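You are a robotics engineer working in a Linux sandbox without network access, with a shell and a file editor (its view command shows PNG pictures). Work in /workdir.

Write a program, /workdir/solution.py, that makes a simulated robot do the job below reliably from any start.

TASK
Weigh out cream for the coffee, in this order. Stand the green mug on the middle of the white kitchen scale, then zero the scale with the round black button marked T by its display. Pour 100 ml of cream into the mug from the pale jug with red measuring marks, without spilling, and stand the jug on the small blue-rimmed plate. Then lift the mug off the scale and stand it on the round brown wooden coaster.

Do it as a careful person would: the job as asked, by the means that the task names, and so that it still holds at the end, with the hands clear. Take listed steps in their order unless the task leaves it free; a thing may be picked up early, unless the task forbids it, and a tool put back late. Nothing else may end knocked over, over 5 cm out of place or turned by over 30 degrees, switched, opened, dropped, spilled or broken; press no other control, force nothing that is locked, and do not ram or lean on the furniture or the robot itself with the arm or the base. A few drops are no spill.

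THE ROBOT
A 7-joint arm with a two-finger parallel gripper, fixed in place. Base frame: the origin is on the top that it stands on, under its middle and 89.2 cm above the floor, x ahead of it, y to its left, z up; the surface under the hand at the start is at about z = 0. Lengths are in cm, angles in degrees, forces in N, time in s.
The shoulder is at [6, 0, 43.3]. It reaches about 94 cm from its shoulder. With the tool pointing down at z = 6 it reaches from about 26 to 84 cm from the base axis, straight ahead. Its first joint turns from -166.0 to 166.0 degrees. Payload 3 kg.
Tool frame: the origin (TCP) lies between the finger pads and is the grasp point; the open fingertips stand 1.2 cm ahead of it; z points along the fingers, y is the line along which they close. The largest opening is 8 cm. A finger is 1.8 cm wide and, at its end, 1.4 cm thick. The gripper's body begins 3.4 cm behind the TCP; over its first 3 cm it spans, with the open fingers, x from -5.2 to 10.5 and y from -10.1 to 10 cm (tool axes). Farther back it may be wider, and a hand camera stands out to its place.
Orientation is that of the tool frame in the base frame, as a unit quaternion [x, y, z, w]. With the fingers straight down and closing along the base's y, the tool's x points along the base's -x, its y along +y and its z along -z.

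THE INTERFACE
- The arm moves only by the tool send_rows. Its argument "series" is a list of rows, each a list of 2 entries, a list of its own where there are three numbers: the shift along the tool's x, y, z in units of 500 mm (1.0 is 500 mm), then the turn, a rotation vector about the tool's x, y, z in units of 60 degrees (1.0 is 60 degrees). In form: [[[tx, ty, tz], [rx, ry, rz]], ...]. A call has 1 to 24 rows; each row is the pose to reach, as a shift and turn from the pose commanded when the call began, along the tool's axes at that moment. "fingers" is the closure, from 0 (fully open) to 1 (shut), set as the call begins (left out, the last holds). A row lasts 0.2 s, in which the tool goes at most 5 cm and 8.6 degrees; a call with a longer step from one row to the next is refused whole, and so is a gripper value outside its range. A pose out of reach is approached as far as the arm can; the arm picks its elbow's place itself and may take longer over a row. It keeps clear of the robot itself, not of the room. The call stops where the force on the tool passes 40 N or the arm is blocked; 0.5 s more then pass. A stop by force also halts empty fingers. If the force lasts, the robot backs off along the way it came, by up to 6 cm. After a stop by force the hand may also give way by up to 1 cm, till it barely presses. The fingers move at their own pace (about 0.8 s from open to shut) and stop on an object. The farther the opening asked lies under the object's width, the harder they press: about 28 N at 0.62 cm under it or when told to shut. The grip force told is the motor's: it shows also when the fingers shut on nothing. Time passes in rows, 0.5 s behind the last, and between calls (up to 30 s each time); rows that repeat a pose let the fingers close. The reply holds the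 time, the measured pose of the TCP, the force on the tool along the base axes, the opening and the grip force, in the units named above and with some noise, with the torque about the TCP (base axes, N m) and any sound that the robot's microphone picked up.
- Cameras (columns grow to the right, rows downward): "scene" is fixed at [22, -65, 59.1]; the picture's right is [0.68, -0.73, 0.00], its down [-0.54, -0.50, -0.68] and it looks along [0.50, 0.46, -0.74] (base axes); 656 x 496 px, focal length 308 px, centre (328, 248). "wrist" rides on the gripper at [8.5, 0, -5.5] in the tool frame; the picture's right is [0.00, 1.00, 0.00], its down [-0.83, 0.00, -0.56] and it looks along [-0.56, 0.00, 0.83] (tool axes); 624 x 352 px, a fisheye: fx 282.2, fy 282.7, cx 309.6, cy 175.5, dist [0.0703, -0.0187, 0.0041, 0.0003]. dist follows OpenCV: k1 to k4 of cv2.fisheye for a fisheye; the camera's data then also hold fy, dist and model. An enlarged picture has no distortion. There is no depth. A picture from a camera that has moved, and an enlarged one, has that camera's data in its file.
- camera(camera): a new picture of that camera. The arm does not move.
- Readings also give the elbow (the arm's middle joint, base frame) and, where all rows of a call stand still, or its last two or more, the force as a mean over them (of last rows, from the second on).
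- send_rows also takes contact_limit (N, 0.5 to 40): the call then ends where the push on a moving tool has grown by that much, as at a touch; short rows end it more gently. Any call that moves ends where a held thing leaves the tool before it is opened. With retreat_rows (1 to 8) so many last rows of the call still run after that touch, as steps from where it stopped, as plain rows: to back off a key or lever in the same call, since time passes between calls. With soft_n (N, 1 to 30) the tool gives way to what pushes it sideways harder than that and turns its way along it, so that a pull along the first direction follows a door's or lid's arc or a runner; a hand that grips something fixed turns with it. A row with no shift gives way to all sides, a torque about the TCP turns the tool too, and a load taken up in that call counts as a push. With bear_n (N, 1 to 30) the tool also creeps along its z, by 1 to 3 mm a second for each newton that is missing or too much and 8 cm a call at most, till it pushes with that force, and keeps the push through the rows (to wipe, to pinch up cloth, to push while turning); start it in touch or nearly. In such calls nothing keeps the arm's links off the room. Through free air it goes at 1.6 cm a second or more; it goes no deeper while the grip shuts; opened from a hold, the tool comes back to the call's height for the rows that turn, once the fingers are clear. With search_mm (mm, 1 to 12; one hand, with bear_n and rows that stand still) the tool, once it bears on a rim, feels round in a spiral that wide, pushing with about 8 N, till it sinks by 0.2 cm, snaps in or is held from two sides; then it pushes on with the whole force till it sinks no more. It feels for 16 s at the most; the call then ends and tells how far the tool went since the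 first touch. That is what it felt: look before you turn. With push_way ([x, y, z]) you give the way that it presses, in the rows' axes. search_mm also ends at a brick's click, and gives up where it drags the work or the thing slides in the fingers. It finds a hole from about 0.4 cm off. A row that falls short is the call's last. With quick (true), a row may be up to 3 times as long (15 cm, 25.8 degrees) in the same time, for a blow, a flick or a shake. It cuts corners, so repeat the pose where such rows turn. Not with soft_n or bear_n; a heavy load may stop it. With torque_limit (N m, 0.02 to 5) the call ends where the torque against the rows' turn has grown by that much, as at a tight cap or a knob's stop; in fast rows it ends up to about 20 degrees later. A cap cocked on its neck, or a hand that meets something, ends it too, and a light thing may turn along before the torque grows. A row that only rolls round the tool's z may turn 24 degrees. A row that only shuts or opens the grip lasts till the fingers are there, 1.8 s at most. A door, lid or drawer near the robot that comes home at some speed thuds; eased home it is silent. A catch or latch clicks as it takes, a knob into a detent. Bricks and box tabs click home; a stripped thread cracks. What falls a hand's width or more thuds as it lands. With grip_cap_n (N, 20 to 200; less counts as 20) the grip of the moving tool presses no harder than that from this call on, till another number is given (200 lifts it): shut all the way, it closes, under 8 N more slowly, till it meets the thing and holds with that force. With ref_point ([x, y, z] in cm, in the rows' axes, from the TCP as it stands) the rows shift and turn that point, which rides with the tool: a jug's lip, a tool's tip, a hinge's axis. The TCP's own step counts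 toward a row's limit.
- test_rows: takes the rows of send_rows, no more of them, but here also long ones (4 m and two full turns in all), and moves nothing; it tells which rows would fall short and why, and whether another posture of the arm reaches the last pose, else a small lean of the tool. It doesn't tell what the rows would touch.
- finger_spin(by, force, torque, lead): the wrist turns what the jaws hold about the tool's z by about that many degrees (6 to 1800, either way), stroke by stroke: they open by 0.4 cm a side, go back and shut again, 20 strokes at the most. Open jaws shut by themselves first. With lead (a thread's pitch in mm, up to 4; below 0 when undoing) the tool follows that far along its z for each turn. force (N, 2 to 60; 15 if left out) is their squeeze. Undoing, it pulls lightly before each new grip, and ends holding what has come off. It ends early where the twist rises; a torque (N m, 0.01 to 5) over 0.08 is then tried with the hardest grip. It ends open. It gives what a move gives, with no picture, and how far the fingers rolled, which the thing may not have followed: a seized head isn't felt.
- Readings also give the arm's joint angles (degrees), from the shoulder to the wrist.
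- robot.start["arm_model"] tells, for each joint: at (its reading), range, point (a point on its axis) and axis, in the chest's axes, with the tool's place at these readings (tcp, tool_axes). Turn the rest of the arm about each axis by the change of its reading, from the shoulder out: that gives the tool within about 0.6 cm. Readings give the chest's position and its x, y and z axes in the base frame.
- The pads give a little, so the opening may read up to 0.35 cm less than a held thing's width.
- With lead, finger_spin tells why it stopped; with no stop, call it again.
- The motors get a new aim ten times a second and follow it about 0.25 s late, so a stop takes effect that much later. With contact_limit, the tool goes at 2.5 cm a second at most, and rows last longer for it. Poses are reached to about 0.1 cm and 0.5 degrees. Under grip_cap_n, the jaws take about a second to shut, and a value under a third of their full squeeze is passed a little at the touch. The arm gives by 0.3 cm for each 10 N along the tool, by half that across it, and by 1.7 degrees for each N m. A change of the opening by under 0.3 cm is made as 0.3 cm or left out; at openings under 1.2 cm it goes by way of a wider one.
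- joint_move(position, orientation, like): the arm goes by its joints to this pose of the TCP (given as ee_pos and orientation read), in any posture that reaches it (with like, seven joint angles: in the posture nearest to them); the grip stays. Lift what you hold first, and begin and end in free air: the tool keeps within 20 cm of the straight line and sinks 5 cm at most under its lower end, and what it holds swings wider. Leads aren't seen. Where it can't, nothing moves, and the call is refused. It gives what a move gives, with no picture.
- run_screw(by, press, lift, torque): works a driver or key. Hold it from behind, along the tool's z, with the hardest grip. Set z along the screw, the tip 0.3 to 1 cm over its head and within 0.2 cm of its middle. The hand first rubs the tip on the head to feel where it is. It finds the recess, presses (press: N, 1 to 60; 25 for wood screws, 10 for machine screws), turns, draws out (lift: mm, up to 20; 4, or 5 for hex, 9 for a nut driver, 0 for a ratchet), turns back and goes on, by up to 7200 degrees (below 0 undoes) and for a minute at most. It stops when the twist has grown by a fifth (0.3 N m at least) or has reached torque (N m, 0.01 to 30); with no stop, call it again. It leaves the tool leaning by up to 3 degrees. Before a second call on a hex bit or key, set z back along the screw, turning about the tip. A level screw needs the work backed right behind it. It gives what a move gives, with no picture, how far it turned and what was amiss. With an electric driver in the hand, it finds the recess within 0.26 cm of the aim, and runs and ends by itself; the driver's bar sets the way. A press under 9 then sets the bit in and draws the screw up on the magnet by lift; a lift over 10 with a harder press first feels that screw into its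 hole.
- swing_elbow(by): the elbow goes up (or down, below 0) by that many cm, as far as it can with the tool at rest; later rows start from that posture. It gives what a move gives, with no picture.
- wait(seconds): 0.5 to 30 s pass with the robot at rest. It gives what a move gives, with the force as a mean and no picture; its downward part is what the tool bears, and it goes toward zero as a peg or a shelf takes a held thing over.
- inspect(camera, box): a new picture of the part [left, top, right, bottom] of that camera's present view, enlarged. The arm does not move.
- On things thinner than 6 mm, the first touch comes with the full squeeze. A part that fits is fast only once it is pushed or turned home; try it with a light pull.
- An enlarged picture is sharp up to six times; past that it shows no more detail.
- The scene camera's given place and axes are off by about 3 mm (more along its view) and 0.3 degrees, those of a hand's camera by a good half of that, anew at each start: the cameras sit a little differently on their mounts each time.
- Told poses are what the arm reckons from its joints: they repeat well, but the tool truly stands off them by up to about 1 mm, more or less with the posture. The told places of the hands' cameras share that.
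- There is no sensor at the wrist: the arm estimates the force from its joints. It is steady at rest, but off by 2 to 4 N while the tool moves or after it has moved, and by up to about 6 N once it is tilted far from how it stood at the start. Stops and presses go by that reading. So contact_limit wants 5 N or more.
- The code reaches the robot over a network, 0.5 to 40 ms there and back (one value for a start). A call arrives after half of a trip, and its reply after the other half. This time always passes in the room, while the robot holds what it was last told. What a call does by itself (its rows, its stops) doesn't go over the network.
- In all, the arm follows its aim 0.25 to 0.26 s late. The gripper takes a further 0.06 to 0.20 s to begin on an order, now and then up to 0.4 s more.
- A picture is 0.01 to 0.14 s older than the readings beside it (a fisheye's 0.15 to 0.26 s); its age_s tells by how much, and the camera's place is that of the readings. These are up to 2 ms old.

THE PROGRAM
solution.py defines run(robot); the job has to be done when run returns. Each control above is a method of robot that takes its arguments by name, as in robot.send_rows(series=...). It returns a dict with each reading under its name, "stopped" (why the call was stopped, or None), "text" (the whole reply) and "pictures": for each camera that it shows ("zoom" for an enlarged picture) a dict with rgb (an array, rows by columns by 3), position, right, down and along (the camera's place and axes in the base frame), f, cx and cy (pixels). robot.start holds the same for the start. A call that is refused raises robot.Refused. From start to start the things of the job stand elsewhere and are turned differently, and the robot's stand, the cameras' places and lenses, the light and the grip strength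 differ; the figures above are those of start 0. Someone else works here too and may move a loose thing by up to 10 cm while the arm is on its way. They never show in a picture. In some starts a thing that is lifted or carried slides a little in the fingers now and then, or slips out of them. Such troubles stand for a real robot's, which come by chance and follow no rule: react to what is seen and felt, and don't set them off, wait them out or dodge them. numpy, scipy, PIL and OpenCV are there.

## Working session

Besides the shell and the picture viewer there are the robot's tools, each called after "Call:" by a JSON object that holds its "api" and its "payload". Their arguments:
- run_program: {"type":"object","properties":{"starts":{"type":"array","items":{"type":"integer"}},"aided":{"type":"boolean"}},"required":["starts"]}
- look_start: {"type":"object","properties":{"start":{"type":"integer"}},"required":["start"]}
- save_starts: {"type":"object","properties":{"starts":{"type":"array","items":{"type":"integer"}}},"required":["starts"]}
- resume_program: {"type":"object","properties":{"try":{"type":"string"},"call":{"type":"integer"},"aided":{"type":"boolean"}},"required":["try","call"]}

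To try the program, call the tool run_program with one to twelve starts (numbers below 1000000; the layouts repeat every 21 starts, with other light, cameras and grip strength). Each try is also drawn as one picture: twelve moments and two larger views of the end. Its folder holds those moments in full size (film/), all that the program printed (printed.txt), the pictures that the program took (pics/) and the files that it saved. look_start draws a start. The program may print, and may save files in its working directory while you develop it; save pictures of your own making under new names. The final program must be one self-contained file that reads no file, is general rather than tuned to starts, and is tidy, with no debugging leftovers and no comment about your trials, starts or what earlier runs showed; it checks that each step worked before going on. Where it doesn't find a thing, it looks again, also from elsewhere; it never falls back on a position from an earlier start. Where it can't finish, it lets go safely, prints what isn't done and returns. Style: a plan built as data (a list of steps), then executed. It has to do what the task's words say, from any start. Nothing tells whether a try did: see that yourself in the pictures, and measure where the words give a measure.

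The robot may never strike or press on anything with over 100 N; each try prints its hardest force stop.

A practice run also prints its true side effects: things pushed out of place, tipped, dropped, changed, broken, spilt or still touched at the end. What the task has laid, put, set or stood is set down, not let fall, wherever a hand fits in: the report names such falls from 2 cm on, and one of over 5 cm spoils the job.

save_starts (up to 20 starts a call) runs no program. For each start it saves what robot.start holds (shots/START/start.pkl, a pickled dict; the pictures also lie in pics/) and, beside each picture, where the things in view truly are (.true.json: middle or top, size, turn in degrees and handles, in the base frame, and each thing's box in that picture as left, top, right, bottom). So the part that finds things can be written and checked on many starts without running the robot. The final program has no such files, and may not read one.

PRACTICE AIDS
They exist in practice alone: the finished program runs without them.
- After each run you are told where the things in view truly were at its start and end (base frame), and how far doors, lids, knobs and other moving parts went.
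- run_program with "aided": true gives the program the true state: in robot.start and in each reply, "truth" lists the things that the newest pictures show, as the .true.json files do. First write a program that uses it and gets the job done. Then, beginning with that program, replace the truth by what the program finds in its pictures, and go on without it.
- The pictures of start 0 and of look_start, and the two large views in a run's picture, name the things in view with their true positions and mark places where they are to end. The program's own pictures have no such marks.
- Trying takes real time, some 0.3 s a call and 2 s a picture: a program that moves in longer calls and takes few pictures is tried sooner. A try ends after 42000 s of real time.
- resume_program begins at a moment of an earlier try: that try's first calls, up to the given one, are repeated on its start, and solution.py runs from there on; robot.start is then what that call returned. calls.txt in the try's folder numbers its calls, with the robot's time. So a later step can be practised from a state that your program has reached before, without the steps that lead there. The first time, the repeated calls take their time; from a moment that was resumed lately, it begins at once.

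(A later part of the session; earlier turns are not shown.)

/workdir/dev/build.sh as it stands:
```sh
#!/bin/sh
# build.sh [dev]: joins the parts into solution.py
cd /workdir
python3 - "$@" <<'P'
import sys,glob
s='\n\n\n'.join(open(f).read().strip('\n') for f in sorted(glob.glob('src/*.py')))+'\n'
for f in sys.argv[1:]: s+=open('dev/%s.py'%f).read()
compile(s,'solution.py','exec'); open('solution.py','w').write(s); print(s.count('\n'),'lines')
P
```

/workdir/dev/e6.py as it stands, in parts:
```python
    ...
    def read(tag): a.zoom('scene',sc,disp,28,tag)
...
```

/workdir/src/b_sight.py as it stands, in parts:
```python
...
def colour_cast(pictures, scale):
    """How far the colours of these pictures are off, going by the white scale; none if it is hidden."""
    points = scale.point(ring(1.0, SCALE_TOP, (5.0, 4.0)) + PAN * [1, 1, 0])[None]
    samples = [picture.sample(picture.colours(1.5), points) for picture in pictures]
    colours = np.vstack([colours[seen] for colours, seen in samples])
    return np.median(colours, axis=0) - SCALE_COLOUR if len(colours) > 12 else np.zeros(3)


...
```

```bash
cd /workdir; cat src/d_arm.py; cat dev/hooks.py
```

```text
# ---------------------------------------------------------------------------------------------
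# The robot: motions and pictures
# ---------------------------------------------------------------------------------------------

AJAR, SHUT = 0.7, 1.0       # closures: 2.4 cm open, and pinching


@dataclass
class Frame:
    """A frame that rides with the tool: where it is now, and the tool's place and axes in it."""
    key: np.ndarray
    offset: np.ndarray
    grip: np.ndarray


class Arm:
    def __init__(self, robot):
        self.robot, self.model = robot, ArmModel(robot.start)
        self.lens = Picture(robot.start["pictures"]["wrist"])
        self.scene_lens = Picture(robot.start["pictures"]["scene"])
        self.note(robot.start)
        self.aim = self.p, self.axes

    def note(self, reply):
        self.p, self.axes = np.array(reply["ee_pos"]), Rotation.from_quat(reply["orientation"]).as_matrix()
        self.q, self.gap, self.time = rad(reply["joint angles"]), reply["finger_gap"], reply["time_s"]
        return reply

    def wait(self, seconds):
        return self.note(self.robot.wait(seconds=seconds))

    def fingers(self, closure):
        for _ in range(4):          # a jolt stops the call, and the fingers with it
            if not self.note(self.robot.send_rows(series=[[[0, 0, 0], [0, 0, 0]]] * 4, fingers=closure))["stopped"]:
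                return
            self.aim = self.p, self.axes
        raise Trouble("the fingers do not move freely")

    @property
    def pinches_wall(self):
        return 0.12 < self.gap < 1.05

    @property
    def eye(self):
        return self.p + self.axes @ CAMERA_IN_TOOL

    def rows(self, p, axes):
        """The poses as rows from the pose last commanded."""
        shifts = (p - self.aim[0]) @ self.aim[1] / 50
        turns = Rotation.from_matrix(self.aim[1].T @ axes).as_rotvec(degrees=True) / 60
        return np.stack([shifts, turns], 1).tolist()

    def glide(self, frame, goal, pace=2.5, eased=True, **options):
        """Take the frame to the goal key at up to pace cm a row. Returns why it stopped short, if it did."""
        start = frame.key
        p, axes = tool_pose(start + np.linspace(0, 1, 9)[:, None] * (goal - start), frame.offset, frame.grip)
        # Whatever the tool is off the start of the path fades out along it.
        off, askew = self.aim[0] - p[0], Rotation.from_matrix(self.aim[1] @ axes[0].T).as_rotvec()
        length = np.linalg.norm(np.diff(p, axis=0), axis=1).sum() + np.linalg.norm(off)
        turn = np.linalg.norm((goal - start)[3:]) + np.linalg.norm(askew)
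        effort = max(length / pace, turn / rad(min(2.5 * pace, 8)))
        calls = int(effort / 15) + 1
        for call in range(calls):
            t = np.linspace(0, 1, max(int(1.55 * effort / calls) + 1, 3) + 1)[1:]
            t = (call + (t * t * (3 - 2 * t) if eased else t)) / calls
            p, axes = tool_pose(start + t[:, None] * (goal - start), frame.offset, frame.grip)
            p, axes = p + np.outer(1 - t, off), Rotation.from_rotvec(np.outer(1 - t, askew)).as_matrix() @ axes
            reply = self.note(self.robot.send_rows(series=self.rows(p, axes), **options))
            frame.key, self.aim = start + t[-1] * (goal - start), (p[-1], axes[-1])
            if reply["stopped"] or np.linalg.norm(self.p - p[-1]) > 0.8:
                self.aim = self.p, self.axes
                frame.key = self.measured_key(frame)
                return reply["stopped"] or "the arm fell short"
        return None

    def feel(self, frame, goal, force):
        """Creep to the goal until the push has grown by force. Returns whether it has."""
        return bool(self.glide(frame, goal, 0.14, eased=False, contact_limit=force))

    def measured_key(self, frame):
        """Where the readings put the frame."""
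        axes = self.axes @ frame.grip.T
        yaw = frame.key[3] + wrap(bearing(axes[:, 1]) - np.pi / 2 - frame.key[3])
        return key(self.p - axes @ frame.offset, yaw, np.arctan2(-axes[2, 0], axes[2, 2]))

    def follow(self, frame, keys, pace=2.5):
        for goal in keys:
            stopped = self.glide(frame, goal, pace)
            if stopped:
                raise Trouble(f"a move was cut short ({stopped})")

    def can_follow(self, frame, keys):
        """Ask the robot whether it would get along the keys."""
        legs = np.vstack([frame.key, keys])
        marks = np.append(0, np.cumsum(np.abs(np.diff(legs, axis=0)) @ [1, 1, 1, 20, 20] + 1e-6))
        dense = np.stack([np.interp(np.linspace(0, marks[-1], 25)[1:], marks, column) for column in legs.T], 1)
        return not self.robot.test_rows(series=self.rows(*tool_pose(dense, frame.offset, frame.grip))).get("would fall short")

    def travel(self, options, obstacles):
        """Go through free air to where the cheapest option begins that can be reached."""
        options = options.best(12)
        for i, goal in enumerate(options.first_q):
            way = self.model.transit(self.q, goal, obstacles)
            try:
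                for q in way or []:
                    p, axes = (pose[0] for pose in self.model.forward(q[None])[:2])
                    reply = self.note(self.robot.joint_move(position=p.tolist(), like=np.degrees(q).tolist(),
                                                            orientation=Rotation.from_matrix(axes).as_quat().tolist()))
                    self.aim = (self.p, self.axes) if reply["stopped"] else (p, axes)
                    if reply["stopped"]:
                        raise Trouble(f"a free move was cut short ({reply['stopped']})")
            except self.robot.Refused:
                continue
            if way:
                return options[[i]], Frame(options.paths[0][i, 0], options.offset[i], options.grip[i])
        raise NoWay("the arm finds no way there")

    def own_pieces(self, camera):
        """The parts of the robot that can hide things from this camera."""
        state = self.model.forward(self.q[None])
        centres, radii = self.model.all_balls(state) if camera == "scene" else self.model.link_balls(state, UPPER_ARM_BALLS)
        pieces = [centre + radius * BALL for centre, radius in zip(centres[0], radii)]
        pieces += [np.vstack([ring(rounding, z, (length, width)) for z in (bottom, min(top, 90))]) + [x, y, 0]
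                   for x, y, _, length, width, rounding, bottom, top in STAND]
        for side in (-1, 1):
            finger = [(x, side * (self.gap / 2 + y), z) for x in (-1.1, 1.1)
                      for y, z in ((-0.1, 1.3), (1.6, 1.3), (-0.1, -0.9), (3.2, -3.4), (1.0, -3.4))]
            pieces.append(self.p + np.array(finger) @ self.axes.T)
        palm = [(x, y, -3.3) for x in (-2.2, 2.2) for y in (-10.3, 0, 10.3)]
        return pieces + [self.p + np.array(half) @ self.axes.T for half in (palm[:2] + palm[3:5], palm[1:3] + palm[4:])]

    def picture(self, camera):
        reply = self.robot.camera(camera=camera)
        return Picture(reply["pictures"][camera]).behind(self.own_pieces(camera))

    def close_up(self, camera, points):
        """An enlarged picture of the points, or None if they are out of the camera's view."""
        lens = self.scene_lens
        if camera == "wrist":
            lens = self.lens
            lens.eye, lens.axes = self.eye, self.axes @ CAMERA_AXES
        pixels = lens.pixels(points)
        middle, half = (pixels.max(0) + pixels.min(0)) / 2, max(0.6 * np.ptp(pixels, axis=0).max(), 30)
        if (middle < 5).any() or (middle > lens.size - 5).any():
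            return None
        box = np.clip([middle - half, middle + half], 0, lens.size).astype(int).ravel().tolist()
        reply = self.robot.inspect(camera=camera, box=box)
        return Picture(reply["pictures"]["zoom"]).behind(self.own_pieces(camera))

# ---- development hooks ----
import pickle, time, traceback, sys
NOTES=[]; _print=print
def print(*a,**k):
    t=' '.join(map(str,a)); NOTES.append(t)
    if t.startswith('Trying') and not isinstance(sys.exc_info()[1],Trouble): NOTES.append(traceback.format_exc())
    if t.startswith(('Trying','Not done','The scale shows','   real')): _print(t[:160])
LOG=[]; TRUTH={}; RAW={}
NAMES={'green mug':'mug','pitcher of cream':'jug','used side plate':'plate','birch coaster':'coaster'}
def truth_things(tr):
    T={}
    for t in tr:
        y=rad(t.get('yaw',0))
        if t['name'] in NAMES:
            n=NAMES[t['name']]; off={'mug':1.75,'jug':2.15}.get(n,0)
            T[n]=Thing(n,np.array([*t['centre'][:2],t['foot_top_z'][0]])-off*heading(y),y,t['tilt'])
        if t['name']=='kitchen scale pan': T['scale']=Thing('scale',np.array([*t['top'][:2],0])-1.8*heading(y+np.pi/2),y)
    return T
class Spy:
    def __init__(s,r): s.r=r; s.start=r.start; s.Refused=r.Refused; s.job=None; s.lastd=(None,0); s.lasth=None; s.see(r.start); s.t=0
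    def see(s,rep):
        for n,t in truth_things(rep.get('truth') or []).items():
            h=s.job.hold.name if getattr(s,'job',None) and s.job.hold else None
            if n in TRUTH and n!=h and apart(t.at,TRUTH[n].at)>.8 and n!=getattr(s,'lasth',None): print('   [truth] %s moved'%n,TRUTH[n].at.round(1),'->',t.at.round(1),'yaw %.0f->%.0f'%tuple(np.degrees([TRUTH[n].yaw,t.yaw])),'tilt',t.score,'t',rep.get('time_s'),'tcp',rep.get('ee_pos'))
            TRUTH[n]=t
        j=getattr(s,'job',None)
        if j and j.hold and 'ee_pos' in rep:
            for t in rep.get('truth') or []:
                if NAMES.get(t['name'])==j.hold.name:
                    n=j.hold.name; ax=Rotation.from_quat(rep['orientation']).as_matrix()@j.hold.grip.T; at=np.array(rep['ee_pos'])-ax@j.hold.offset
                    d=(np.array(t['centre'])-at)@ax-({'mug':1.75,'jug':2.15}[n]*heading(j.hold.handle)+VESSELS[n].height/2*UP)
                    old=s.lastd
                    if old[0] is not j.hold or np.abs(d-old[1]).max()>.3: print('   [hang]',n,d.round(1),'tilt',t['tilt'],'of %.0f'%np.degrees(np.arccos(min(1,ax[2,2]))),'z %.1f'%at[2],'gap',rep['finger_gap'],rep['finger_force'],'t',rep['time_s']); s.lastd=(j.hold,d)
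    def __getattr__(s,name):
        def call(**kw):
            w0=time.time()
            try: rep=getattr(s.r,name)(**kw)
            except s.Refused as e: print('   [refused]',name,e); raise
            s.see(rep); j=s.job; s.t=rep.get('time_s',s.t)
            if j and j.hold: s.lasth=j.hold.name
            elif name=='joint_move': s.lasth=None
            if rep.get('stopped') and 'as much as was asked' not in rep['stopped']: print('   [stopped]',name,rep['stopped'],'t',s.t)
            if name=='test_rows' and rep.get('would fall short'): print('   [test]',rep['text'][:300])
            for w in ('out of reach','heard'):
                if name!='test_rows' and w in rep['text']: i=rep['text'].index(w); print('   [%s]'%name,rep['text'][i:i+100].split('\n')[0],'t',s.t)
            fr=[f.name for f in traceback.extract_stack()[:-1]]; fr=fr[len(fr)-fr[::-1].index('_run'):] if '_run' in fr else fr
            LOG.append(dict(wall=time.time()-w0,call=name,kw={k:v for k,v in kw.items() if k!='series'},rep={k:(v if k!='pictures' else {c:{a:b for a,b in p.items() if a!='rgb'} for c,p in v.items()}) for k,v in rep.items() if k!='text'},stack=fr,things=copy.deepcopy({n:vars(t) for n,t in j.things.items()}) if j else {},hold=copy.deepcopy(vars(j.hold)) if j and j.hold else None,shift=j.scene_shift if j else 0,truth={n:vars(t) for n,t in TRUTH.items()}))
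            return rep
        return call
_init=Job.__init__
def init(self,robot): _init(self,robot); robot.job=self
Job.__init__=init
def err(n,t):
    if n not in TRUTH: return ''
    return 'err %.2f dz %.1f yaw %.0f'%(apart(t.at,TRUTH[n].at),t.at[2]-TRUTH[n].at[2],np.degrees(wrap(t.yaw-TRUTH[n].yaw)) if n not in DISCS else 0)
def wrapm(name,after):
    f=getattr(Job,name)
    def g(self,*a,**k):
        r=None
        try: r=f(self,*a,**k); return r
        finally: after(self,r,*a)
    g.__name__=name; setattr(Job,name,g)
wrapm('look_closely',lambda s,r,n,at,p:print('   look',n,r,*(('%.2f'%s.things[n].score,err(n,s.things[n])) if r else (at.round(0),)),'t',s.arm.time))
wrapm('pinpoint',lambda s,r,n,w,l=0:print('   pin',n,'%.2f'%LAST[0],err(n,s.things[n])))
LAST=[0,0]; _refine=refine; _sag=sag
def refine(*a):
    r=_refine(*a); LAST[0]=r.score; return r
def sag(*a):
    LAST[1]=_sag(*a); return LAST[1]
wrapm('reading',lambda s,r:print('   pour %.1f'%np.degrees(s.hold.key[4]),r,s.arm.time) if s.hold else None)
wrapm('read_from_above',lambda s,r:print('   display',r))
def _cg(s,r):
    n=s.hold.name; at,ax=s.held_pose()
    print('   grip',n,'gap',s.arm.gap,'sag %.1f/%.1f'%(LAST[1],s.hold.sag),*(('d',((TRUTH[n].at-at)@ax).round(2),'tilt',TRUTH[n].score,'yaw %.0f'%np.degrees(wrap(TRUTH[n].yaw-s.hold.key[3]-s.hold.handle))) if n in TRUTH else ()),'t',s.arm.time)
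wrapm('check_grip',_cg)
_run=run
_run.__code__=_run.__code__.replace(co_name='_run')
def run(robot):
    t0=time.time(); spy=Spy(robot)
    try: _run(spy)
    except Exception as e: NOTES.append(traceback.format_exc()); _print('CRASH',repr(e)[:150],traceback.extract_tb(e.__traceback__)[-1].lineno)
    print('   real %.0f s, cpu %.0f s, sim %.0f s, calls %d'%(time.time()-t0,time.process_time(),spy.t,len(LOG)))
    pickle.dump((dict(robot.start),LOG),open('log.pkl','wb')); open('notes.txt','w').write('\n'.join(NOTES))
```

```bash
cd /workdir; cat src/e_job.py
```

```text
# ---------------------------------------------------------------------------------------------
# Skills
# ---------------------------------------------------------------------------------------------

FAIR_FIT, GOOD_FIT, SURE_FIT = 0.28, 0.45, 0.55
ANY_THING = (0, 0, 0, 200, 200, 0, 0, 13.0)         # where something not yet found may stand
CELLS = np.array([(x, y, 0.0) for x in range(-25, 101, 25) for y in range(-100, 101, 25) if np.hypot(x, y) < 110])
LOOKOUTS = 52 * heading(rad([0, 45, -45, 90, -90]))
NEAREST = {"scale": 1.4, "plate": 2.5, "coaster": 1.3}      # how far off the middle a vessel may stand
MOST_SAG = 1.5
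ATTEMPTS = 7


@dataclass
class Hold(Frame):
    """A vessel in the fingers."""
    name: str
    handle: float           # the handle's bearing in the frame
    way_back: np.ndarray    # the keys from where it was lifted to, down to where it stood
    sag: float = 0.0        # how far it has sunk in the fingers; the frame has sunk with it


class Job:
    def __init__(self, robot):
        self.arm, self.things, self.hold = Arm(robot), {}, None
        self.planner = Planner(self.arm.model, self.things)
        self.scene_shift = np.zeros(3)      # corrects the scene camera's place
        self.casts = {camera: np.zeros(3, np.float32) for camera in ("scene", "wrist")}
        self.doubted = set()                # things that have to be found anew
        self.mouth = None                   # the middle of the mug's rim, as the jug is aimed
        self.grams = 0                      # of cream in the mug
        self.failures = 0                   # in the step at hand

    # -- Looking ------------------------------------------------------------------------------

    def picture(self, camera):
        picture = self.arm.picture(camera)
        picture.cast = self.casts[camera]
        if camera == "scene":
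            picture.eye = picture.eye + self.scene_shift
        return picture

    def held_pose(self):
        axes = self.arm.axes @ self.hold.grip.T
        return self.arm.p - axes @ self.hold.offset, axes

    def standing(self, *without):
        return [thing for name, thing in self.things.items()
                if name not in without and not (self.hold and self.hold.name == name)]

    def showing(self, name, pictures):
        """The pictures, with whatever else may hide this thing marked."""
        pieces = [piece for other in self.standing(name, *self.doubted)
                  for piece in placed_pieces(other.name, other.at, turn_z(other.yaw))]
        if self.hold and self.hold.name != name:
            at, axes = self.held_pose()
            pieces += placed_pieces(self.hold.name, at, axes @ turn_z(self.hold.handle))
        return [picture.behind(pieces) for picture in pictures]

    def taken(self, name, height):
        """The room that is not free for this thing at this height."""
        bodies = [prisms(other)[0] for other in self.standing(name, *self.doubted)] + STAND
        overhang = [(*STAND_PLATE[:6], 0.0, 10.0)] if name in VESSELS else []
        return [body for body in bodies if body[6] <= height + 0.5 < body[7]] + overhang

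    def floor_at(self, at):
        under = [base for base in self.standing(*VESSELS) if prism_distance(at * [1, 1, 0], prisms(base)) < 0.1]
        return under[0].top[2] if under else 0.0

    def spot(self, name, pictures, near):
        """The thing's best fit within 12 cm of a place; a vessel may stand on something there."""
        bases = [base for base in self.standing(*VESSELS) if apart(base.at, near) < FOOTPRINT[base.name] + 10]
        fits = [refine(pictures, best_near(pictures, name, np.append(near[:2], z), self.taken(name, z)))
                for z in [0.0] + [base.top[2] for base in bases if name in VESSELS]]
        if name in self.things:
            fits.append(refine(pictures, self.things[name]))
        if name in VESSELS:
            fits = [fit for fit in fits if abs(self.floor_at(fit.at) - fit.at[2]) < 0.1] or fits
        return max(fits, key=lambda fit: fit.score)

    def travel(self, options):
        unknown = [ANY_THING] if self.doubted or len(self.things) < len(FOOTPRINT) else []
        return self.arm.travel(options, self.planner.obstacles() + unknown)

    def view(self, points, distances=(34, 42, 50)):
        """Take the wrist camera over the points. Returns whether the arm gets there."""
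        try:
            self.travel(self.planner.views(points, distances, self.arm.q))
        except NoWay:
            return False
        return True

    def remoteness(self, at):
        """How far a place is from the things found so far, which are likely to stand together."""
        return min((apart(at, thing.at) for thing in self.things.values()), default=0.0)

    def guesses(self, name, pictures):
        """Places within reach where the thing seems to be, likeliest first."""
        pictures = self.showing(name, pictures)
        fits = [best_near(pictures, name, cell, self.taken(name, 0)) for cell in CELLS]
        merit = [fit.score - 0.008 * max(self.remoteness(fit.at) - 30, 0) for fit in fits]
        return [fits[i].at for i in np.argsort(merit)[::-1] if merit[i] > 0.38 and apart(fits[i].at, SHOULDER) < 95]

    def look_closely(self, name, at, pictures):
        """Fit the thing in a picture from close above. Returns whether it is there."""
        height = VESSELS[name].height if name in VESSELS else 2.0
        if not self.view(at + ring(FOOTPRINT[name], height + 0.5)[::6]):
            return False
        pictures.append(self.picture("wrist"))
        shown = self.showing(name, pictures[-1:])
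        fit = self.spot(name, shown, at)
        expected = name in self.things and apart(fit.at, self.things[name].at) < 1.5
        if fit.score < (FAIR_FIT if expected else GOOD_FIT):
            return False
        self.things[name] = facing(shown[0], fit)
        self.doubted.discard(name)
        return True

    def find(self, name, pictures=None):
        """Find a thing anew: where it was, then where the pictures suggest, then from other places."""
        pictures, tried = pictures or [], []
        if name in self.things:
            if self.look_closely(name, self.things[name].at, pictures):
                return self.things[name]
            pictures.append(self.picture("scene"))
        for lookout in [None, *sorted(LOOKOUTS, key=self.remoteness)]:
            if lookout is not None and self.view(lookout[None], (55, 48)):
                pictures += [self.picture("scene"), self.picture("wrist")]
            for recent in (pictures[-8:], pictures[-1:]):
                fresh = [at for at in self.guesses(name, recent) if all(apart(at, old) > 6 for old in tried)]
                tried += fresh[:1]
                if fresh and self.look_closely(name, fresh[0], pictures):
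                    return self.things[name]
        raise Hopeless(f"the {name} is not to be seen standing anywhere")

    def glance(self, wrist=None):
        """Without moving, see whether anyone has moved a thing. Returns the wrist picture."""
        pictures = [wrist or self.picture("wrist"), self.picture("scene")]
        for old in self.standing(*self.doubted):
            shown = self.showing(old.name, pictures)
            still = refine(shown, old, 0.15)
            moved = self.spot(old.name, shown, old.at) if still.score < SURE_FIT + 0.1 else still
            if moved.score > max(SURE_FIT, still.score + 0.2) and apart(moved.at, old.at) > 1.5:
                print(f"The {old.name} has been moved.")
                self.things[old.name] = facing(shown[0], moved) if old.name in VESSELS else replace(
                    moved, yaw=old.yaw + wrap(2 * (moved.yaw - old.yaw)) / 2)
        return pictures[0]

    def pinpoint(self, name, wrist):
        """Make sure by the wrist camera that a thing is where it is thought to be, and correct its place."""
        fit = refine(self.showing(name, [wrist]), self.things[name], 0.15)
        # A thing that is mostly hidden scores about 0; when that keeps happening, it has to do.
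        if fit.score < (FAIR_FIT if self.failures < 3 else -0.1):
            self.doubted.add(name)
            raise Trouble(f"the {name} is no longer where it was")
        if fit.score > GOOD_FIT:
            self.things[name] = fit

    def reading(self):
        """The grams on the display as seen from where the arm is, or None."""
        scale = self.things["scale"]
        for camera in ("wrist", "scene"):
            picture = self.arm.close_up(camera, scale.point(DISPLAY + ring(0.1, 0, (4.0, 2.2))))
            if picture:
                picture.eye = picture.eye + (self.scene_shift if camera == "scene" else 0)
                grams = read_display(self.showing("scale", [picture])[0], scale)
                if grams is not None:
                    return grams
        return None

    def read_from_above(self):
        grams = self.reading()
        for distances in [(30, 38), (44, 52)]:
            marks = self.things["scale"].point(DISPLAY + ring(0.1, 0.5, DISPLAY_HALF)[::6])
            if grams is None and self.view(marks, distances):
                self.pinpoint("scale", self.picture("wrist"))
                grams = self.reading()
        if grams is None:
            self.doubted.add("scale")
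            raise Trouble("the display cannot be read")
        return grams

    def off_middle(self, name, base):
        return apart(self.things[name].at, self.spot_on(base, name))

    # -- Handling -----------------------------------------------------------------------------

    def holding(self):
        """The one option that the arm is in now."""
        hold, q = self.hold, self.arm.q[None]
        return Options(q, np.zeros(1), hold.offset[None], hold.grip[None], np.array([hold.handle]),
                       np.zeros(1, int), q, [key(hold.key[:3], hold.key[3])[None, None]])

    def check_grip(self, firm=False):
        """Make sure that the vessel is still held (firmly, if asked), and see how it hangs. Returns the picture."""
        hold = self.hold
        if not self.arm.pinches_wall:
            raise Trouble(f"the {hold.name} is not in the fingers")
        wrist = self.picture("wrist")
        at, axes = self.held_pose()
        sunk = sag(wrist, hold.name, at + hold.sag * axes[:, 2], axes, hold.offset - hold.sag * UP)
        if sunk > hold.sag + 0.9:
            more = sunk - hold.sag
            hold.key, hold.offset, hold.sag = raised(hold.key, -more), hold.offset + more * UP, sunk
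        if firm and hold.sag > MOST_SAG and self.failures < ATTEMPTS - 3:
            raise Trouble(f"the {hold.name} has slid down in the fingers")
        return wrist

    def pick_up(self, name, onward):
        """Pinch the vessel's wall in a way that suits what is to come, and lift it. Returns a wrist picture."""
        planned_for, vessel = self.things[name], VESSELS[name]
        plans = self.planner.picks(name, onward, 0.5 * max(self.failures - 1, 0))
        self.arm.fingers(AJAR)
        plan, frame = self.travel(plans.best(12, 1))
        for height in (vessel.pinch_depth + FINGERTIP + 1.8, 0.0):
            self.pinpoint(name, self.picture("wrist"))
            shift = np.append(self.things[name].at - planned_for.at, [0, 0])
            goal = raised(plan.paths[1][0, -1] + shift, height)
            if np.linalg.norm(shift) > 1.2 or self.arm.glide(frame, goal, 2.5 if height else 0.8, contact_limit=8):
                self.doubted.add(name)
                raise Trouble(f"the {name} is not where the fingers were to meet it")
        self.arm.fingers(SHUT)
        lift = plan.paths[2][0] + shift
        self.hold = Hold(frame.key, frame.offset, frame.grip, name, plan.handle[0], lift[::-1])
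        if not self.arm.pinches_wall:
            raise Trouble(f"the fingers did not get the {name}'s wall")
        self.arm.follow(self.hold, lift[1:], 1.0)
        return self.check_grip(firm=True)

    def carry(self, plans):
        """Follow the cheapest of the plans that the robot agrees to, up to its first stop. Returns that plan."""
        plans = plans.best(14)
        for i in range(len(plans)):
            if self.arm.can_follow(self.hold, np.vstack([path[i, 1:] for path in plans.paths[1:3]])):
                keys = plans.paths[1][i]
                keys = keys[np.append(True, np.abs(np.diff(keys, axis=0)).max(1) > 0.02)]
                legs = unit(np.diff(keys, axis=0))
                corner = (legs * np.roll(legs, -1, 0)).sum(1) < 0.999      # legs in line are run as one
                corner[-1:] = True
                self.arm.follow(self.hold, keys[1:][corner])
                return plans[[i]]
        raise NoWay(f"there is no way on with the {self.hold.name} held like this")

    def lower(self, keys):
        """Bring the vessel down along the keys till it stands, let go and draw the fingers out."""
        arm, hold, floor = self.arm, self.hold, keys[-1]
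        arm.follow(hold, keys[:-1], 0.8)
        arm.glide(hold, raised(floor, np.clip(hold.key[2] - floor[2], 0.0, 1.2)), 0.6, contact_limit=6)
        for _ in range(3):          # a vessel that hangs askew touches with an edge first
            before = hold.key[2]
            touched = arm.feel(hold, raised(floor, -0.8 - hold.sag), 5)
            if not touched or hold.key[2] < floor[2] - hold.sag + 0.2 or hold.key[2] > before - 0.1:
                break
        if not touched or hold.key[2] > floor[2] + 2.2:
            raise Trouble(f"the {hold.name} did not come to stand where it should")
        arm.fingers(AJAR)
        self.things[hold.name], self.hold = Thing(hold.name, floor[:3], hold.key[3] + hold.handle), None
        arm.follow(hold, [raised(hold.key, 3.5)], 1.2)
        arm.follow(hold, [raised(floor, APPROACH - hold.sag)])

    def spot_on(self, base, name):
        """The middle of the base, or as near to it as the robot's stand lets the vessel come."""
        spot = self.things[base].top
        out = way_out(spot, VESSELS[name])
        return spot + unit(out) * max(0.0, np.linalg.norm(out) - 1.5)

    def set_downs(self, options, name, base):
        def yaw_cost(handle):
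            """On the scale the handle should point away from the display."""
            return 2 * ramp(np.abs(wrap(handle - self.things["scale"].yaw - np.pi / 2)), rad(45), rad(130))

        return self.planner.set_downs(options, name, self.spot_on(base, name), yaw_cost if base == "scale" else None)

    def put_back(self):
        """Stand the held vessel where it came from, or on a free spot between there and other things."""
        hold = self.hold
        if hold.key[4] > rad(3):
            self.tip(0.0)
        self.check_grip()
        if apart(hold.key[:3], hold.way_back[0, :3]) < 2.0 and abs(hold.key[3] - hold.way_back[0, 3]) < 0.1:
            return self.lower(hold.way_back[1:])
        origin = hold.way_back[-1, :3]
        spots = [(origin + t * (other.at - origin)) * [1, 1, 0] for t in (0.3, 0.5, 0.7) for other in self.standing()]
        for spot in [origin] + spots:
            neighbours = [body for body in self.planner.obstacles(hold.name) if body[7] > spot[2] + 0.5]
            if prism_distance(spot + 0.3 * UP, neighbours + STAND) > VESSELS[hold.name].girth + 0.3:
                with contextlib.suppress(NoWay):
                    plan = self.carry(self.planner.set_downs(self.holding(), hold.name, spot))
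                    return self.lower(plan.paths[2][0, 1:])
        raise NoWay(f"there is no free spot for the {hold.name}")

    def let_go(self):
        """Get back to empty fingers in free air, with nothing let fall."""
        arm, hold = self.arm, self.hold
        arm.wait(1.5)
        if hold:
            self.doubted.add(hold.name)
            if arm.pinches_wall:
                return self.put_back()
            self.things[hold.name] = replace(self.things[hold.name], at=np.append(hold.key[:2], self.floor_at(hold.key[:3])))
            self.hold = None
        arm.fingers(AJAR)
        frame = Frame(key(arm.p, 0.0), np.zeros(3), arm.axes)
        arm.glide(frame, raised(frame.key, max(0.0, 22 - arm.p[2])), 1.5, contact_limit=15)

    def recover(self):
        self.let_go()
        self.glance()
        for name in [name for name in FOOTPRINT if name in self.doubted]:
            self.find(name)

    def give_up(self):
        """Leave things as safely as can be: at worst, stand the vessel right below where it is."""
            self.let_go()
        if self.hold:
                self.lower([key(np.append(self.hold.key[:2], self.floor_at(self.hold.key[:3])), self.hold.key[3])])

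    # -- Steps --------------------------------------------------------------------------------

    def survey(self):
        """Find the scale, set the cameras right by it, and find the rest."""
        pictures = [self.picture("scene"), self.picture("wrist")]
        scale = self.find("scale", pictures)
        self.casts["wrist"][:] = colour_cast(self.showing("scale", pictures[-1:]), scale)
        pictures.append(self.picture("scene"))
        scenes = [picture for picture in pictures if picture.fisheye is None]
        self.casts["scene"][:] = colour_cast(self.showing("scale", scenes), scale)
        seen = refine(scenes, scale)
        if seen.score > GOOD_FIT:
            self.scene_shift = self.scene_shift + scale.at - seen.at
            for picture in scenes:
                picture.eye = picture.eye + scale.at - seen.at
        for name in ("plate", "mug", "coaster", "jug"):
            if name not in self.things:
                self.find(name, pictures)

    def stand(self, name, base):
        if self.hold:
            wrist = self.check_grip()
        elif self.off_middle(name, base) <= NEAREST[base]:
            return
        else:
            wrist = self.pick_up(name, lambda options: self.set_downs(options, name, base))
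        self.glance(wrist)
        for _ in range(4):
            plan = self.carry(self.set_downs(self.holding(), name, base))
            wrist = self.glance(self.check_grip())
            if apart(self.hold.key[:3], self.things[base].top) < 6:
                self.pinpoint(base, wrist)
            error = (self.spot_on(base, name) - plan.end[0, :3])[:2]
            if np.linalg.norm(error) < 1.0:
                break
        else:
            raise Trouble(f"the {base} does not stay in one place")
        self.lower(plan.paths[2][0, 1:] + [*error, 0, 0, 0])
        self.find(name)
        if self.off_middle(name, base) > NEAREST[base]:
            raise Trouble(f"the {name} stands {self.off_middle(name, base):.1f} cm off the middle of the {base}")

    def zero_scale(self):
        self.stand("mug", "scale")
        self.arm.fingers(SHUT)
        for force in (6, 12, 20, 30):
            aim = self.things["scale"].point(BUTTON)
            _, frame = self.travel(self.planner.presses(aim, self.arm.q))
            self.pinpoint("scale", self.glance())
            button = key(self.things["scale"].point(BUTTON), *frame.key[3:])
            if apart(button[:3], aim) > 1.0 or self.off_middle("mug", "scale") > NEAREST["scale"] + 0.7:
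                self.doubted |= {"scale", "mug"}
                raise Trouble("the scale or the mug is no longer where it was")
            self.arm.follow(frame, [raised(button, 5)])
            if self.arm.glide(frame, raised(button, 0.5), 1.0, contact_limit=8):
                raise Trouble("the fingers met something on their way to the button")
            self.arm.feel(frame, raised(button, -0.35 - 0.035 * force), force)
            self.arm.follow(frame, [raised(button, 17)])
            self.arm.wait(1.0)
            if abs(self.read_from_above()) <= 1:
                return
        raise Trouble("the display does not go to zero")

    def pours(self, options):
        return self.set_downs(self.planner.pours(options).best(200, 3 if len(options) > 1 else None), "jug", "plate")

    def check_mug(self, wrist):
        """Make sure that the mug is still on the scale, under the place that the jug is aimed at."""
        self.glance(wrist)
        self.pinpoint("scale", wrist)
        self.pinpoint("mug", wrist)
        if apart(self.things["mug"].at, self.mouth) > 1.2:
            self.doubted.add("mug")
            raise Trouble("the mug is no longer where it was")

    def pour(self):
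        if self.off_middle("mug", "scale") > NEAREST["scale"] + 0.7:
            self.stand("mug", "scale")
            if not self.grams:
                self.zero_scale()
        if self.grams < TARGET_GRAMS - TOLERANCE_GRAMS:
            self.mouth = self.things["mug"].at + VESSELS["mug"].height * UP
            self.glance(self.pick_up("jug", self.pours))
            self.carry(self.pours(self.holding()))
            self.check_mug(self.check_grip(firm=True))
            self.tip(TILT_WATCH)
            self.check_mug(self.picture("wrist"))
            self.meter_out()
            self.tip(0.0)
        print(f"The scale shows {self.grams} g of cream.")

    def tip(self, tilt, pace=2.5):
        """Turn the jug to this tilt, with its lip kept on the planned track."""
        yaw, now = self.hold.key[3:]
        knots = [k for k in rad([15, 30, 42, 54]) if min(now, tilt) + 0.05 < k < max(now, tilt) - 0.05]
        tilts = np.array(sorted(knots, reverse=bool(tilt < now)) + [tilt])
        self.arm.follow(self.hold, pour_key(self.mouth, yaw + 0 * tilts, tilts), pace)

    def meter_out(self):
        """Tip the jug little by little, ever more slowly as the display nears the target."""
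        tilt, then, blind, resting = TILT_WATCH, None, 0, False
        for _ in range(150):
            grams = self.reading()
            if grams is None:
                blind += 1
                if blind > 8:
                    self.planner.blind_spots.append(self.arm.eye)
                    raise Trouble("the display cannot be read while pouring")
                tilt += rad(2.0 if then is None and blind < 5 else -2.5)
            elif not (-15 < grams - self.grams < 60 and self.arm.pinches_wall):
                self.tip(tilt - rad(10), 3.2)
                self.doubted.add("mug")
                raise Trouble("the mug or the jug has left its place")
            else:
                rate = 0.0 if then is None else max(grams - self.grams, 0) / (self.arm.time - then)
                self.grams, missing = grams, TARGET_GRAMS - grams
                if missing <= 2 and (resting or then is None):
                    return
                then = self.arm.time
                if resting:
                    tilt, resting = tilt + rad(10), False
                elif missing <= 1.1 * rate + 0.3:
                    tilt, resting = tilt - rad(10), True
                else:
                    # The flow in g/s is about the square of the degrees by which the jug is past brimming.
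                    wanted = np.clip(missing / 5, 1.7, 8)
                    tilt += rad(np.clip(0.8 * (np.sqrt(wanted) - np.sqrt(rate)) + 0.11 * min(wanted, rate), -1.5, 2.5))
            if tilt > rad(85):
                raise Hopeless("the jug is empty")
            self.tip(tilt, 3.2 if resting else 2.5)
            if resting:
                self.arm.wait(0.5)
        raise Trouble("the cream does not run")

    def check_all(self):
        self.glance()
        self.stand("jug", "plate")
        self.stand("mug", "coaster")
        if abs(self.grams - TARGET_GRAMS) > TOLERANCE_GRAMS:
            raise Hopeless(f"the mug holds {self.grams} g of cream")


# ---------------------------------------------------------------------------------------------
# The plan
# ---------------------------------------------------------------------------------------------

PLAN = [
    ("find the things", Job.survey, ()),
    ("stand the mug on the middle of the scale", Job.stand, ("mug", "scale")),
    ("zero the scale", Job.zero_scale, ()),
    ("pour 100 ml of cream into the mug", Job.pour, ()),
    ("stand the jug on the plate", Job.stand, ("jug", "plate")),
    ("stand the mug on the coaster", Job.stand, ("mug", "coaster")),
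    ("see that all is as it should be", Job.check_all, ()),
]


def carry_out(job, words, skill, arguments):
    """Do one step of the plan, starting it over after a mishap. Returns whether it got done."""
    for failures in range(ATTEMPTS):
        job.failures = failures
        try:
            if failures:
                job.recover()
            skill(job, *arguments)
            return True
        except Exception as trouble:        # whatever goes wrong, a held vessel must still be put down
            print(f"Trying to {words}: {trouble}.")
            if isinstance(trouble, Hopeless):
                break
    return False


def run(robot):
    job = Job(robot)
    for number, step in enumerate(PLAN):
        if not carry_out(job, *step):
            job.give_up()
            print("Not done: " + "; ".join(words for words, _, _ in PLAN[number:]) + ".")
            return
        print(f"Done: {step[0]}.")
```

```bash
cd /workdir; cat dev/mock.py; cat dev/bench.py
```

```text
"""mock.py layouts [events]: kinematic stand-in for the robot, perception by truth; tests control flow and planning"""
exec(open('/workdir/dev/lib.py').read())
import traceback
W=None
def refine(pics,t,tether=0):
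    T=W.T[t.name]
    return replace(T,at=T.at+[*W.rng.normal(size=2)*.12,0],yaw=T.yaw,score=.75) if apart(T.at,t.at)<2 and abs(T.at[2]-t.at[2])<.5 else replace(t,score=-.5)
def best_near(pics,name,c,taken,half=12):
    T=W.T[name]; ok=np.abs(T.at-c)[:2].max()<=12.5 and prism_distance(T.at+.3*UP,taken)>=FOOTPRINT[name]-1
    return replace(T,at=np.append(T.at[:2],c[2]),score=.75) if ok else Thing(name,c,0,-.3)
def facing(p,t): return replace(t,yaw=W.T[t.name].yaw)
def sag(*a): return W.slid
def read_display(p,s):
    if W.held and W.blind>0 and W.tilt()>rad(40): W.blind-=1; return None
    return round(W.weight()-W.tare)
class Pic:
    eye=np.zeros(3)
    def behind(s,*a,**k): return s
Arm.picture=lambda s,c:Pic(); Arm.close_up=lambda s,c,p:Pic()
class World:
    Refused=type('Refused',(Exception,),{})
    def __init__(s,layout,seed,rate):
        s.start,s.T=shot(layout); s.m=ArmModel(s.start); s.q=rad(s.start['joint angles']); s.aim=s.pose(); s.t=0; s.gap=8; s.held=None; s.slid=0; s.tare=0; s.cream=0
        s.rng=np.random.default_rng(seed); s.rate=rate; s.blind=12 if s.rng.random()<rate/2 else 0; s.moves=int(s.rng.random()<rate*2); s.ev=[]; s.minclear=9
    def pose(s): p,a=s.m.forward(s.q[None])[:2]; return p[0],a[0]
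    def weight(s): return (380+s.cream)*(prism_distance(s.T['mug'].at*[1,1,0],prisms(s.T['scale']))<.1 and s.held!='mug')
    def floor(s,at): return max([0]+[s.T[b].top[2] for b in('scale','plate','coaster') if prism_distance(at*[1,1,0],prisms(s.T[b]))<.1])
    def obj(s):
        p,a=s.pose(); A=a@s.rel[1]; return p+a@s.rel[0]-s.slid*A[:,2],A
    def tilt(s): return np.arccos(min(1,s.obj()[1][2,2]))
    def drop(s):
        at,A=s.obj(); s.T[s.held]=Thing(s.held,np.append(at[:2],s.floor(at)),bearing(A[:,0])); fall=at[2]-s.floor(at); s.held=None; s.slid=0; return fall
    def reply(s,stopped=None):
        p,a=s.pose(); s.t+=.5
        if stopped: s.aim=p,a
        return dict(ee_pos=p.tolist(),orientation=Rotation.from_matrix(a).as_quat().tolist(),**{'joint angles':np.degrees(s.q).tolist()},finger_gap=s.gap,time_s=s.t,stopped=stopped)
    def flow(s,dt):
        s.t+=dt
        if s.held=='jug':
            f=max(0,np.degrees(s.tilt())-54-.09*s.cream)**2*dt; s.cream+=f
            if f>0:
                at,A=s.obj()
                if apart(at+A@[0,0,12],s.T['mug'].at)>4.6: s.ev.append('SPILL')
    def wait(s,seconds): s.flow(seconds); return s.reply()
    def targets(s,series):
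        r=np.array(series); return s.aim[0]+50*r[:,0]@s.aim[1].T,s.aim[1]@Rotation.from_rotvec(60*r[:,1],degrees=True).as_matrix()
    def test_rows(s,series): return {}
    def mover(s):
        if not s.moves or s.rng.random()>.04: return
        n=s.rng.choice(list(s.T))
        if n==s.held or any(apart(s.T[v].at,s.T[n].at)<6 for v in VESSELS if v!=n) or (s.held and s.tilt()>.5) or s.pose()[0][2]<15: return
        at=s.T[n].at+s.rng.uniform(3,10)*heading(s.rng.uniform(0,7)); at[2]=s.floor(at) if n in VESSELS else 0
        obs=[p for m,t in s.T.items() if m!=n and not(at[2]>0 and m not in VESSELS) for p in prisms(t)]+[(*STAND_PLATE[:6],0,10)]
        if prism_distance(at,obs)>FOOTPRINT[n]+(6 if n=='scale' else 2) and np.hypot(*at[:2])<80: s.T[n]=replace(s.T[n],at=at); s.moves-=1; s.ev.append('move %s @%.0f'%(n,s.t))
    def joint_move(s,position,orientation,like):
        assert not s.held; s.q=rad(like); s.aim=s.pose(); s.t+=3; s.mover(); s.mover(); return s.reply()
    def send_rows(s,series,fingers=None,contact_limit=None):
        assert 1<=len(series)<=24; r=np.array([[[0]*3]*2]+series); d=np.diff(r,axis=0)
        assert np.linalg.norm(d[:,0],axis=1).max()*50<=5 and np.linalg.norm(d[:,1],axis=1).max()*60<=8.6,'step'
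        s.mover(); p,a=s.pose()
        if fingers==AJAR:
            if s.held:
                n=s.held; f=s.drop()
                if f>.3: s.ev.append('LET FALL %s %.1f'%(n,f))
            s.gap=2.4
        if fingers==SHUT:
            s.gap=0
            for n,v in VESSELS.items():
                t=s.T[n]
                if abs(apart(p,t.at)-v.pinch_radius)<1.2 and p[2]-t.at[2]<v.height+.5: s.held=n; s.gap=.6; s.rel=((t.at-p)@a,a.T@turn_z(t.yaw))
        P,A=s.targets(series); event=s.rng.integers(len(P)) if s.held and s.rng.random()<s.rate*.12 and s.tilt()<.1 else -1
        for i,(p,a) in enumerate(zip(P,A)):
            old=s.q; z0=s.pose()[0][2]; q,miss,st=s.m.reach(s.q[None],p[None],a[None],6); s.q=q[0]; s.flow(.2)
            if miss[0]>1: s.ev.append('short')
            if s.held:
                at,B=s.obj()
                if at[2]<s.floor(at)-.05 and p[2]<z0-.01: s.q=old; return s.reply('touch')
                if i==event and at[2]>s.floor(at)+2.3:
                    if s.rng.random()<.5 and s.slid<1: s.slid+=s.rng.uniform(.5,2.2); s.ev.append('slide %s %.1f @%.0f'%(s.held,s.slid,s.t))
                    else: s.ev.append('slip %s @%.0f'%(s.held,s.t)); s.drop(); s.gap=0; return s.reply('left the tool')
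            elif s.gap==0 and np.linalg.norm(p+1.2*a[:,2]-s.T['scale'].point(BUTTON-[0,0,.2]))<.7 and p[2]<3.2: s.tare=s.weight(); return s.reply('touch')
        s.aim=P[-1],A[-1]; return s.reply()
_p=print
rate=float(sys.argv[2]) if len(sys.argv)>2 else 0
for a in sys.argv[1].split(','):
    L=int(a); W=World(L%21,L,rate); out=[]; t0=time.time()
    def print(*a):
        t=' '.join(map(str,a))
        if t.startswith('Trying') and not isinstance(sys.exc_info()[1],Trouble): _p(traceback.format_exc()[-600:])
        if not t.startswith(('Done','The scale')): out.append(t.replace('Trying to ','')[:14]+'…'+t.split(': ')[-1][:52] if t.startswith('Try') else t)
    run(W); T=W.T
    ok=apart(T['mug'].at,T['coaster'].at)<1.5 and apart(T['jug'].at,T['plate'].at)<2.5 and abs(W.cream-100)<5 and not W.held
    _p(L,'OK ' if ok else 'BAD','%.0f g, sim %.0f cpu %.0f'%(W.cream,W.t,time.time()-t0),list(dict.fromkeys(W.ev)),out,flush=True)
"""bench.py kinds [patch file]"""
exec(open('/workdir/dev/lib.py').read())
for a in sys.argv[2:]:
    if a.endswith('.py'): exec(open(a).read())
from collections import defaultdict
RUNS=[a for a in sys.argv[2:] if not a.endswith('.py')] or ['12:0']+['14:%d'%s for s in (1,2,4,5,6,7,8,9,10,13,19,20)]
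if len(RUNS)==1 and ':' not in RUNS[0]: RUNS=['%s:%s'%(RUNS[0],d.split('start')[1]) for d in sorted(glob.glob('/workdir/runs/%03d_start*'%int(RUNS[0])))]
kinds=sys.argv[1]; R=defaultdict(list)
def gazed(pic,T,names):
    def off(n): u=pic.pixels(T[n].at+3*UP); return np.linalg.norm(u-pic.centre)
    n=min(names,key=off); return n if off(n)<70 else None
def fix(T):
    for n,t in T.items():
        if n in VESSELS and t.at[2]>2.2: T[n]=None
    return {n:t for n,t in T.items() if t}
for run in RUNS:
    seq=[]; seen=0; done=False
    for i,e,j,pic in load(run,lambda i,e:e['call']=='camera'):
        T=fix(e['T']); st=e['stack']; tag='%s/%d'%(run,i)
        if 'c' in kinds and e['cam']=='wrist' and 'look_closely' in st:
            n=gazed(pic,T,T); c=pic.eye+pic.axes[:,2]*(-pic.eye[2]/pic.axes[2,2])
            if n in('scale','plate','coaster'):
                for v in VESSELS:
                    if v in T and apart(T[v].at,T[n].at)<6: n=v
            if n:
                sh=j.showing(n,[pic]); f=j.spot(n,sh,T[n].at+[3,-2,0]); g=facing(sh[0],f)
                R['close '+n+(' up' if T[n].at[2]>.5 else '')].append((f.score,apart(f.at,T[n].at),abs(np.degrees(wrap(g.yaw-T[n].yaw))) if n not in DISCS else 0,tag))
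            for m in FOOTPRINT:
                if 'survey' in st and (m not in T or apart(T[m].at,c)>24):
                    R['false '+m].append((-j.spot(m,j.showing(m,[pic]),c).score,0,0,tag))
        if 'p' in kinds and e['cam']=='wrist' and 'pick_up' in st and not j.hold and T:
            n=min([v for v in VESSELS if v in T],key=lambda v:apart(T[v].at,j.arm.p))
            if apart(T[n].at,j.things[n].at)<1:
                f=refine(j.showing(n,[pic]),replace(T[n],at=j.things[n].at+[.3,-.3,0]),.15); R['pin %s %s'%(n,'low' if j.arm.p[2]-T[n].at[2]<VESSELS[n].height+4 else 'high')].append((f.score,apart(f.at,T[n].at),0,tag))
        if 'p' in kinds and e['cam']=='wrist' and j.hold and 'check_grip' in st:
            for n in ('scale','plate','coaster'):
                if n in T and apart(T[n].at,j.hold.key[:3])<6:
                    f=refine(j.showing(n,[pic]),replace(T[n],at=j.things[n].at+[.3,-.3,0]),.15); R['hover '+n].append((f.score,apart(f.top,T[n].top),0,tag))
        if 'p' in kinds and e['cam']=='wrist' and j.hold and 'check_grip' in st and 'pour' in st and apart(T['mug'].at,j.hold.key[:3])<12:
            for n in ('mug','scale'):
                f=refine(j.showing(n,[pic]),j.things[n],.15); R['pour '+n].append((f.score,apart(f.at,T[n].at),0,tag))
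        if 'p' in kinds and e['cam']=='wrist' and j.hold and 'check_grip' in st:
            for n in ('scale','plate','coaster','mug'):
                if n in T and n!=j.hold.name and apart(T[n].at,j.hold.key[:3])<(12 if n=='mug' else 6):
                    for k in range(3):
                        f=refine(j.showing(n,[pic]),replace(T[n],at=T[n].at+7*heading(k*2.1)),.15); R['gone '+n].append((-f.score,0,0,tag))
        if 'g' in kinds and 'survey' in st and not done:
            if 'coaster' in j.things and len(seq)>=6:
                done=True; _,T0=shot(int(run.split(':')[1])%21); T0={**T0,**T}
                all_=dict(j.things)
                for n,k in (('scale',2),('plate',3),('mug',4),('coaster',5),('jug',6)):
                    j.things.clear(); j.things.update({m:t for m,t in all_.items() if m in ('scale','plate','mug','coaster')[:k-2]})
                    G=j.guesses(n,seq[:k]); rank=[r for r,f in enumerate(G) if apart(f,T0[n].at)<8]
                    R['global '+n].append((-rank[0] if rank else -9,0,len(G),run))
            seq.append(pic)
for k,v in sorted(R.items()):
    a=np.array([x[:3] for x in v]); v.sort()
    print('%-16s n=%-3d score min %.2f p10 %.2f med %.2f | err med %.2f max %.2f | 3rd max %.2f | worst'%(k,len(v),a[:,0].min(),np.percentile(a[:,0],10),np.median(a[:,0]),np.median(a[:,1]),a[:,1].max(),a[:,2].max()),' '.join('%s(%.2f,%.1f)'%(x[3],x[0],x[1]) for x in v[:3]),'| maxerr',max(v,key=lambda x:x[1])[3])
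```

```bash
cd /workdir; python3 - <<'P'
s=open('dev/mock.py').read()
s=s.replace("class Pic:\n    eye=np.zeros(3)\n","def colour_cast(*a): return np.zeros(3)\nclass Pic:\n    eye=np.zeros(3); fisheye=None\n")
open('dev/mock.py','w').write(s)
P
sh dev/build.sh; cat dev/lib.py | head -30
export OPENBLAS_NUM_THREADS=1
(python3 dev/mock.py 0,1,2,4,5,6,7,8,9,10 > /tmp/m1.txt 2>&1 &) ; python3 dev/mock.py 11,12,13,14,15,16,17,18,19,20 > /tmp/m2.txt 2>&1; sleep 15; cat /tmp/m1.txt /tmp/m2.txt
```

```text
1613 lines
import sys,pickle,json,time,os,glob
sys.path.insert(0,'/workdir/dev'); from mont import mont
for _f in sorted(glob.glob('/workdir/src/[abc]_*.py')): exec(compile(open(_f).read(),_f,'exec'))
NAMES={'green mug':'mug','pitcher of cream':'jug','used side plate':'plate','birch coaster':'coaster'}
def truth_things(tr):
    T={}
    for t in tr:
        y=rad(t.get('yaw',0))
        if t['name'] in NAMES:
            n=NAMES[t['name']]; off={'mug':1.75,'jug':2.15}.get(n,0)
            T[n]=Thing(n,np.array([*t['centre'][:2],t['foot_top_z'][0]])-off*heading(y),y)
        if t['name']=='kitchen scale pan': T['scale']=Thing('scale',np.array([*t['top'][:2],0])-1.8*heading(y+np.pi/2),y)
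    return T
def shot(s):
    st=pickle.load(open(f'/workdir/shots/{s}/start.pkl','rb'))
    tr=json.load(open(f'/workdir/shots/{s}/pics/000_scene.true.json'))['things']+json.load(open(f'/workdir/shots/{s}/pics/000_wrist.true.json'))['things']
    return st,truth_things(tr)
def draw(pic,things,k=1,col=(255,0,255),im=None):
    if im is None: im=cv2.resize(pic.rgb[...,::-1],None,fx=k,fy=k,interpolation=cv2.INTER_CUBIC)
    for t in things:
        P,N=outline(placed_pieces(t.name,t.at,turn_z(t.yaw)),pic.eye,90)
        for u in pic.pixels(P): 
            u=(u+.5)*k-.5
            if abs(u).max()<5000: cv2.circle(im,tuple(np.round(u*8).astype(int).tolist()),5,col,-1,cv2.LINE_AA,3)
    return im
for _f in sorted(glob.glob('/workdir/src/[de]_*.py')): exec(compile(open(_f).read(),_f,'exec'))
class FakeRobot:
    Refused=type('Refused',(Exception,),{})
    def __init__(s,st): s.start=st
def load(run,only=None):
0 OK  100 g, sim 166 cpu 8 [] []
1 OK  100 g, sim 175 cpu 9 [] []
2 OK  100 g, sim 181 cpu 14 [] []
4 OK  100 g, sim 172 cpu 9 [] []
5 OK  100 g, sim 166 cpu 8 [] []
6 OK  100 g, sim 159 cpu 12 [] []
7 OK  100 g, sim 169 cpu 7 [] []
8 OK  100 g, sim 163 cpu 9 [] []
9 OK  100 g, sim 173 cpu 8 [] []
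10 OK  100 g, sim 172 cpu 10 [] []
11 OK  100 g, sim 165 cpu 8 [] []
12 OK  100 g, sim 164 cpu 13 [] []
13 OK  100 g, sim 169 cpu 13 [] []
14 OK  100 g, sim 169 cpu 10 [] []
15 OK  100 g, sim 164 cpu 12 [] []
16 OK  100 g, sim 170 cpu 9 [] []
17 OK  100 g, sim 171 cpu 8 [] []
18 OK  100 g, sim 168 cpu 10 [] []
19 OK  100 g, sim 177 cpu 10 [] []
20 OK  100 g, sim 174 cpu 8 [] []
```

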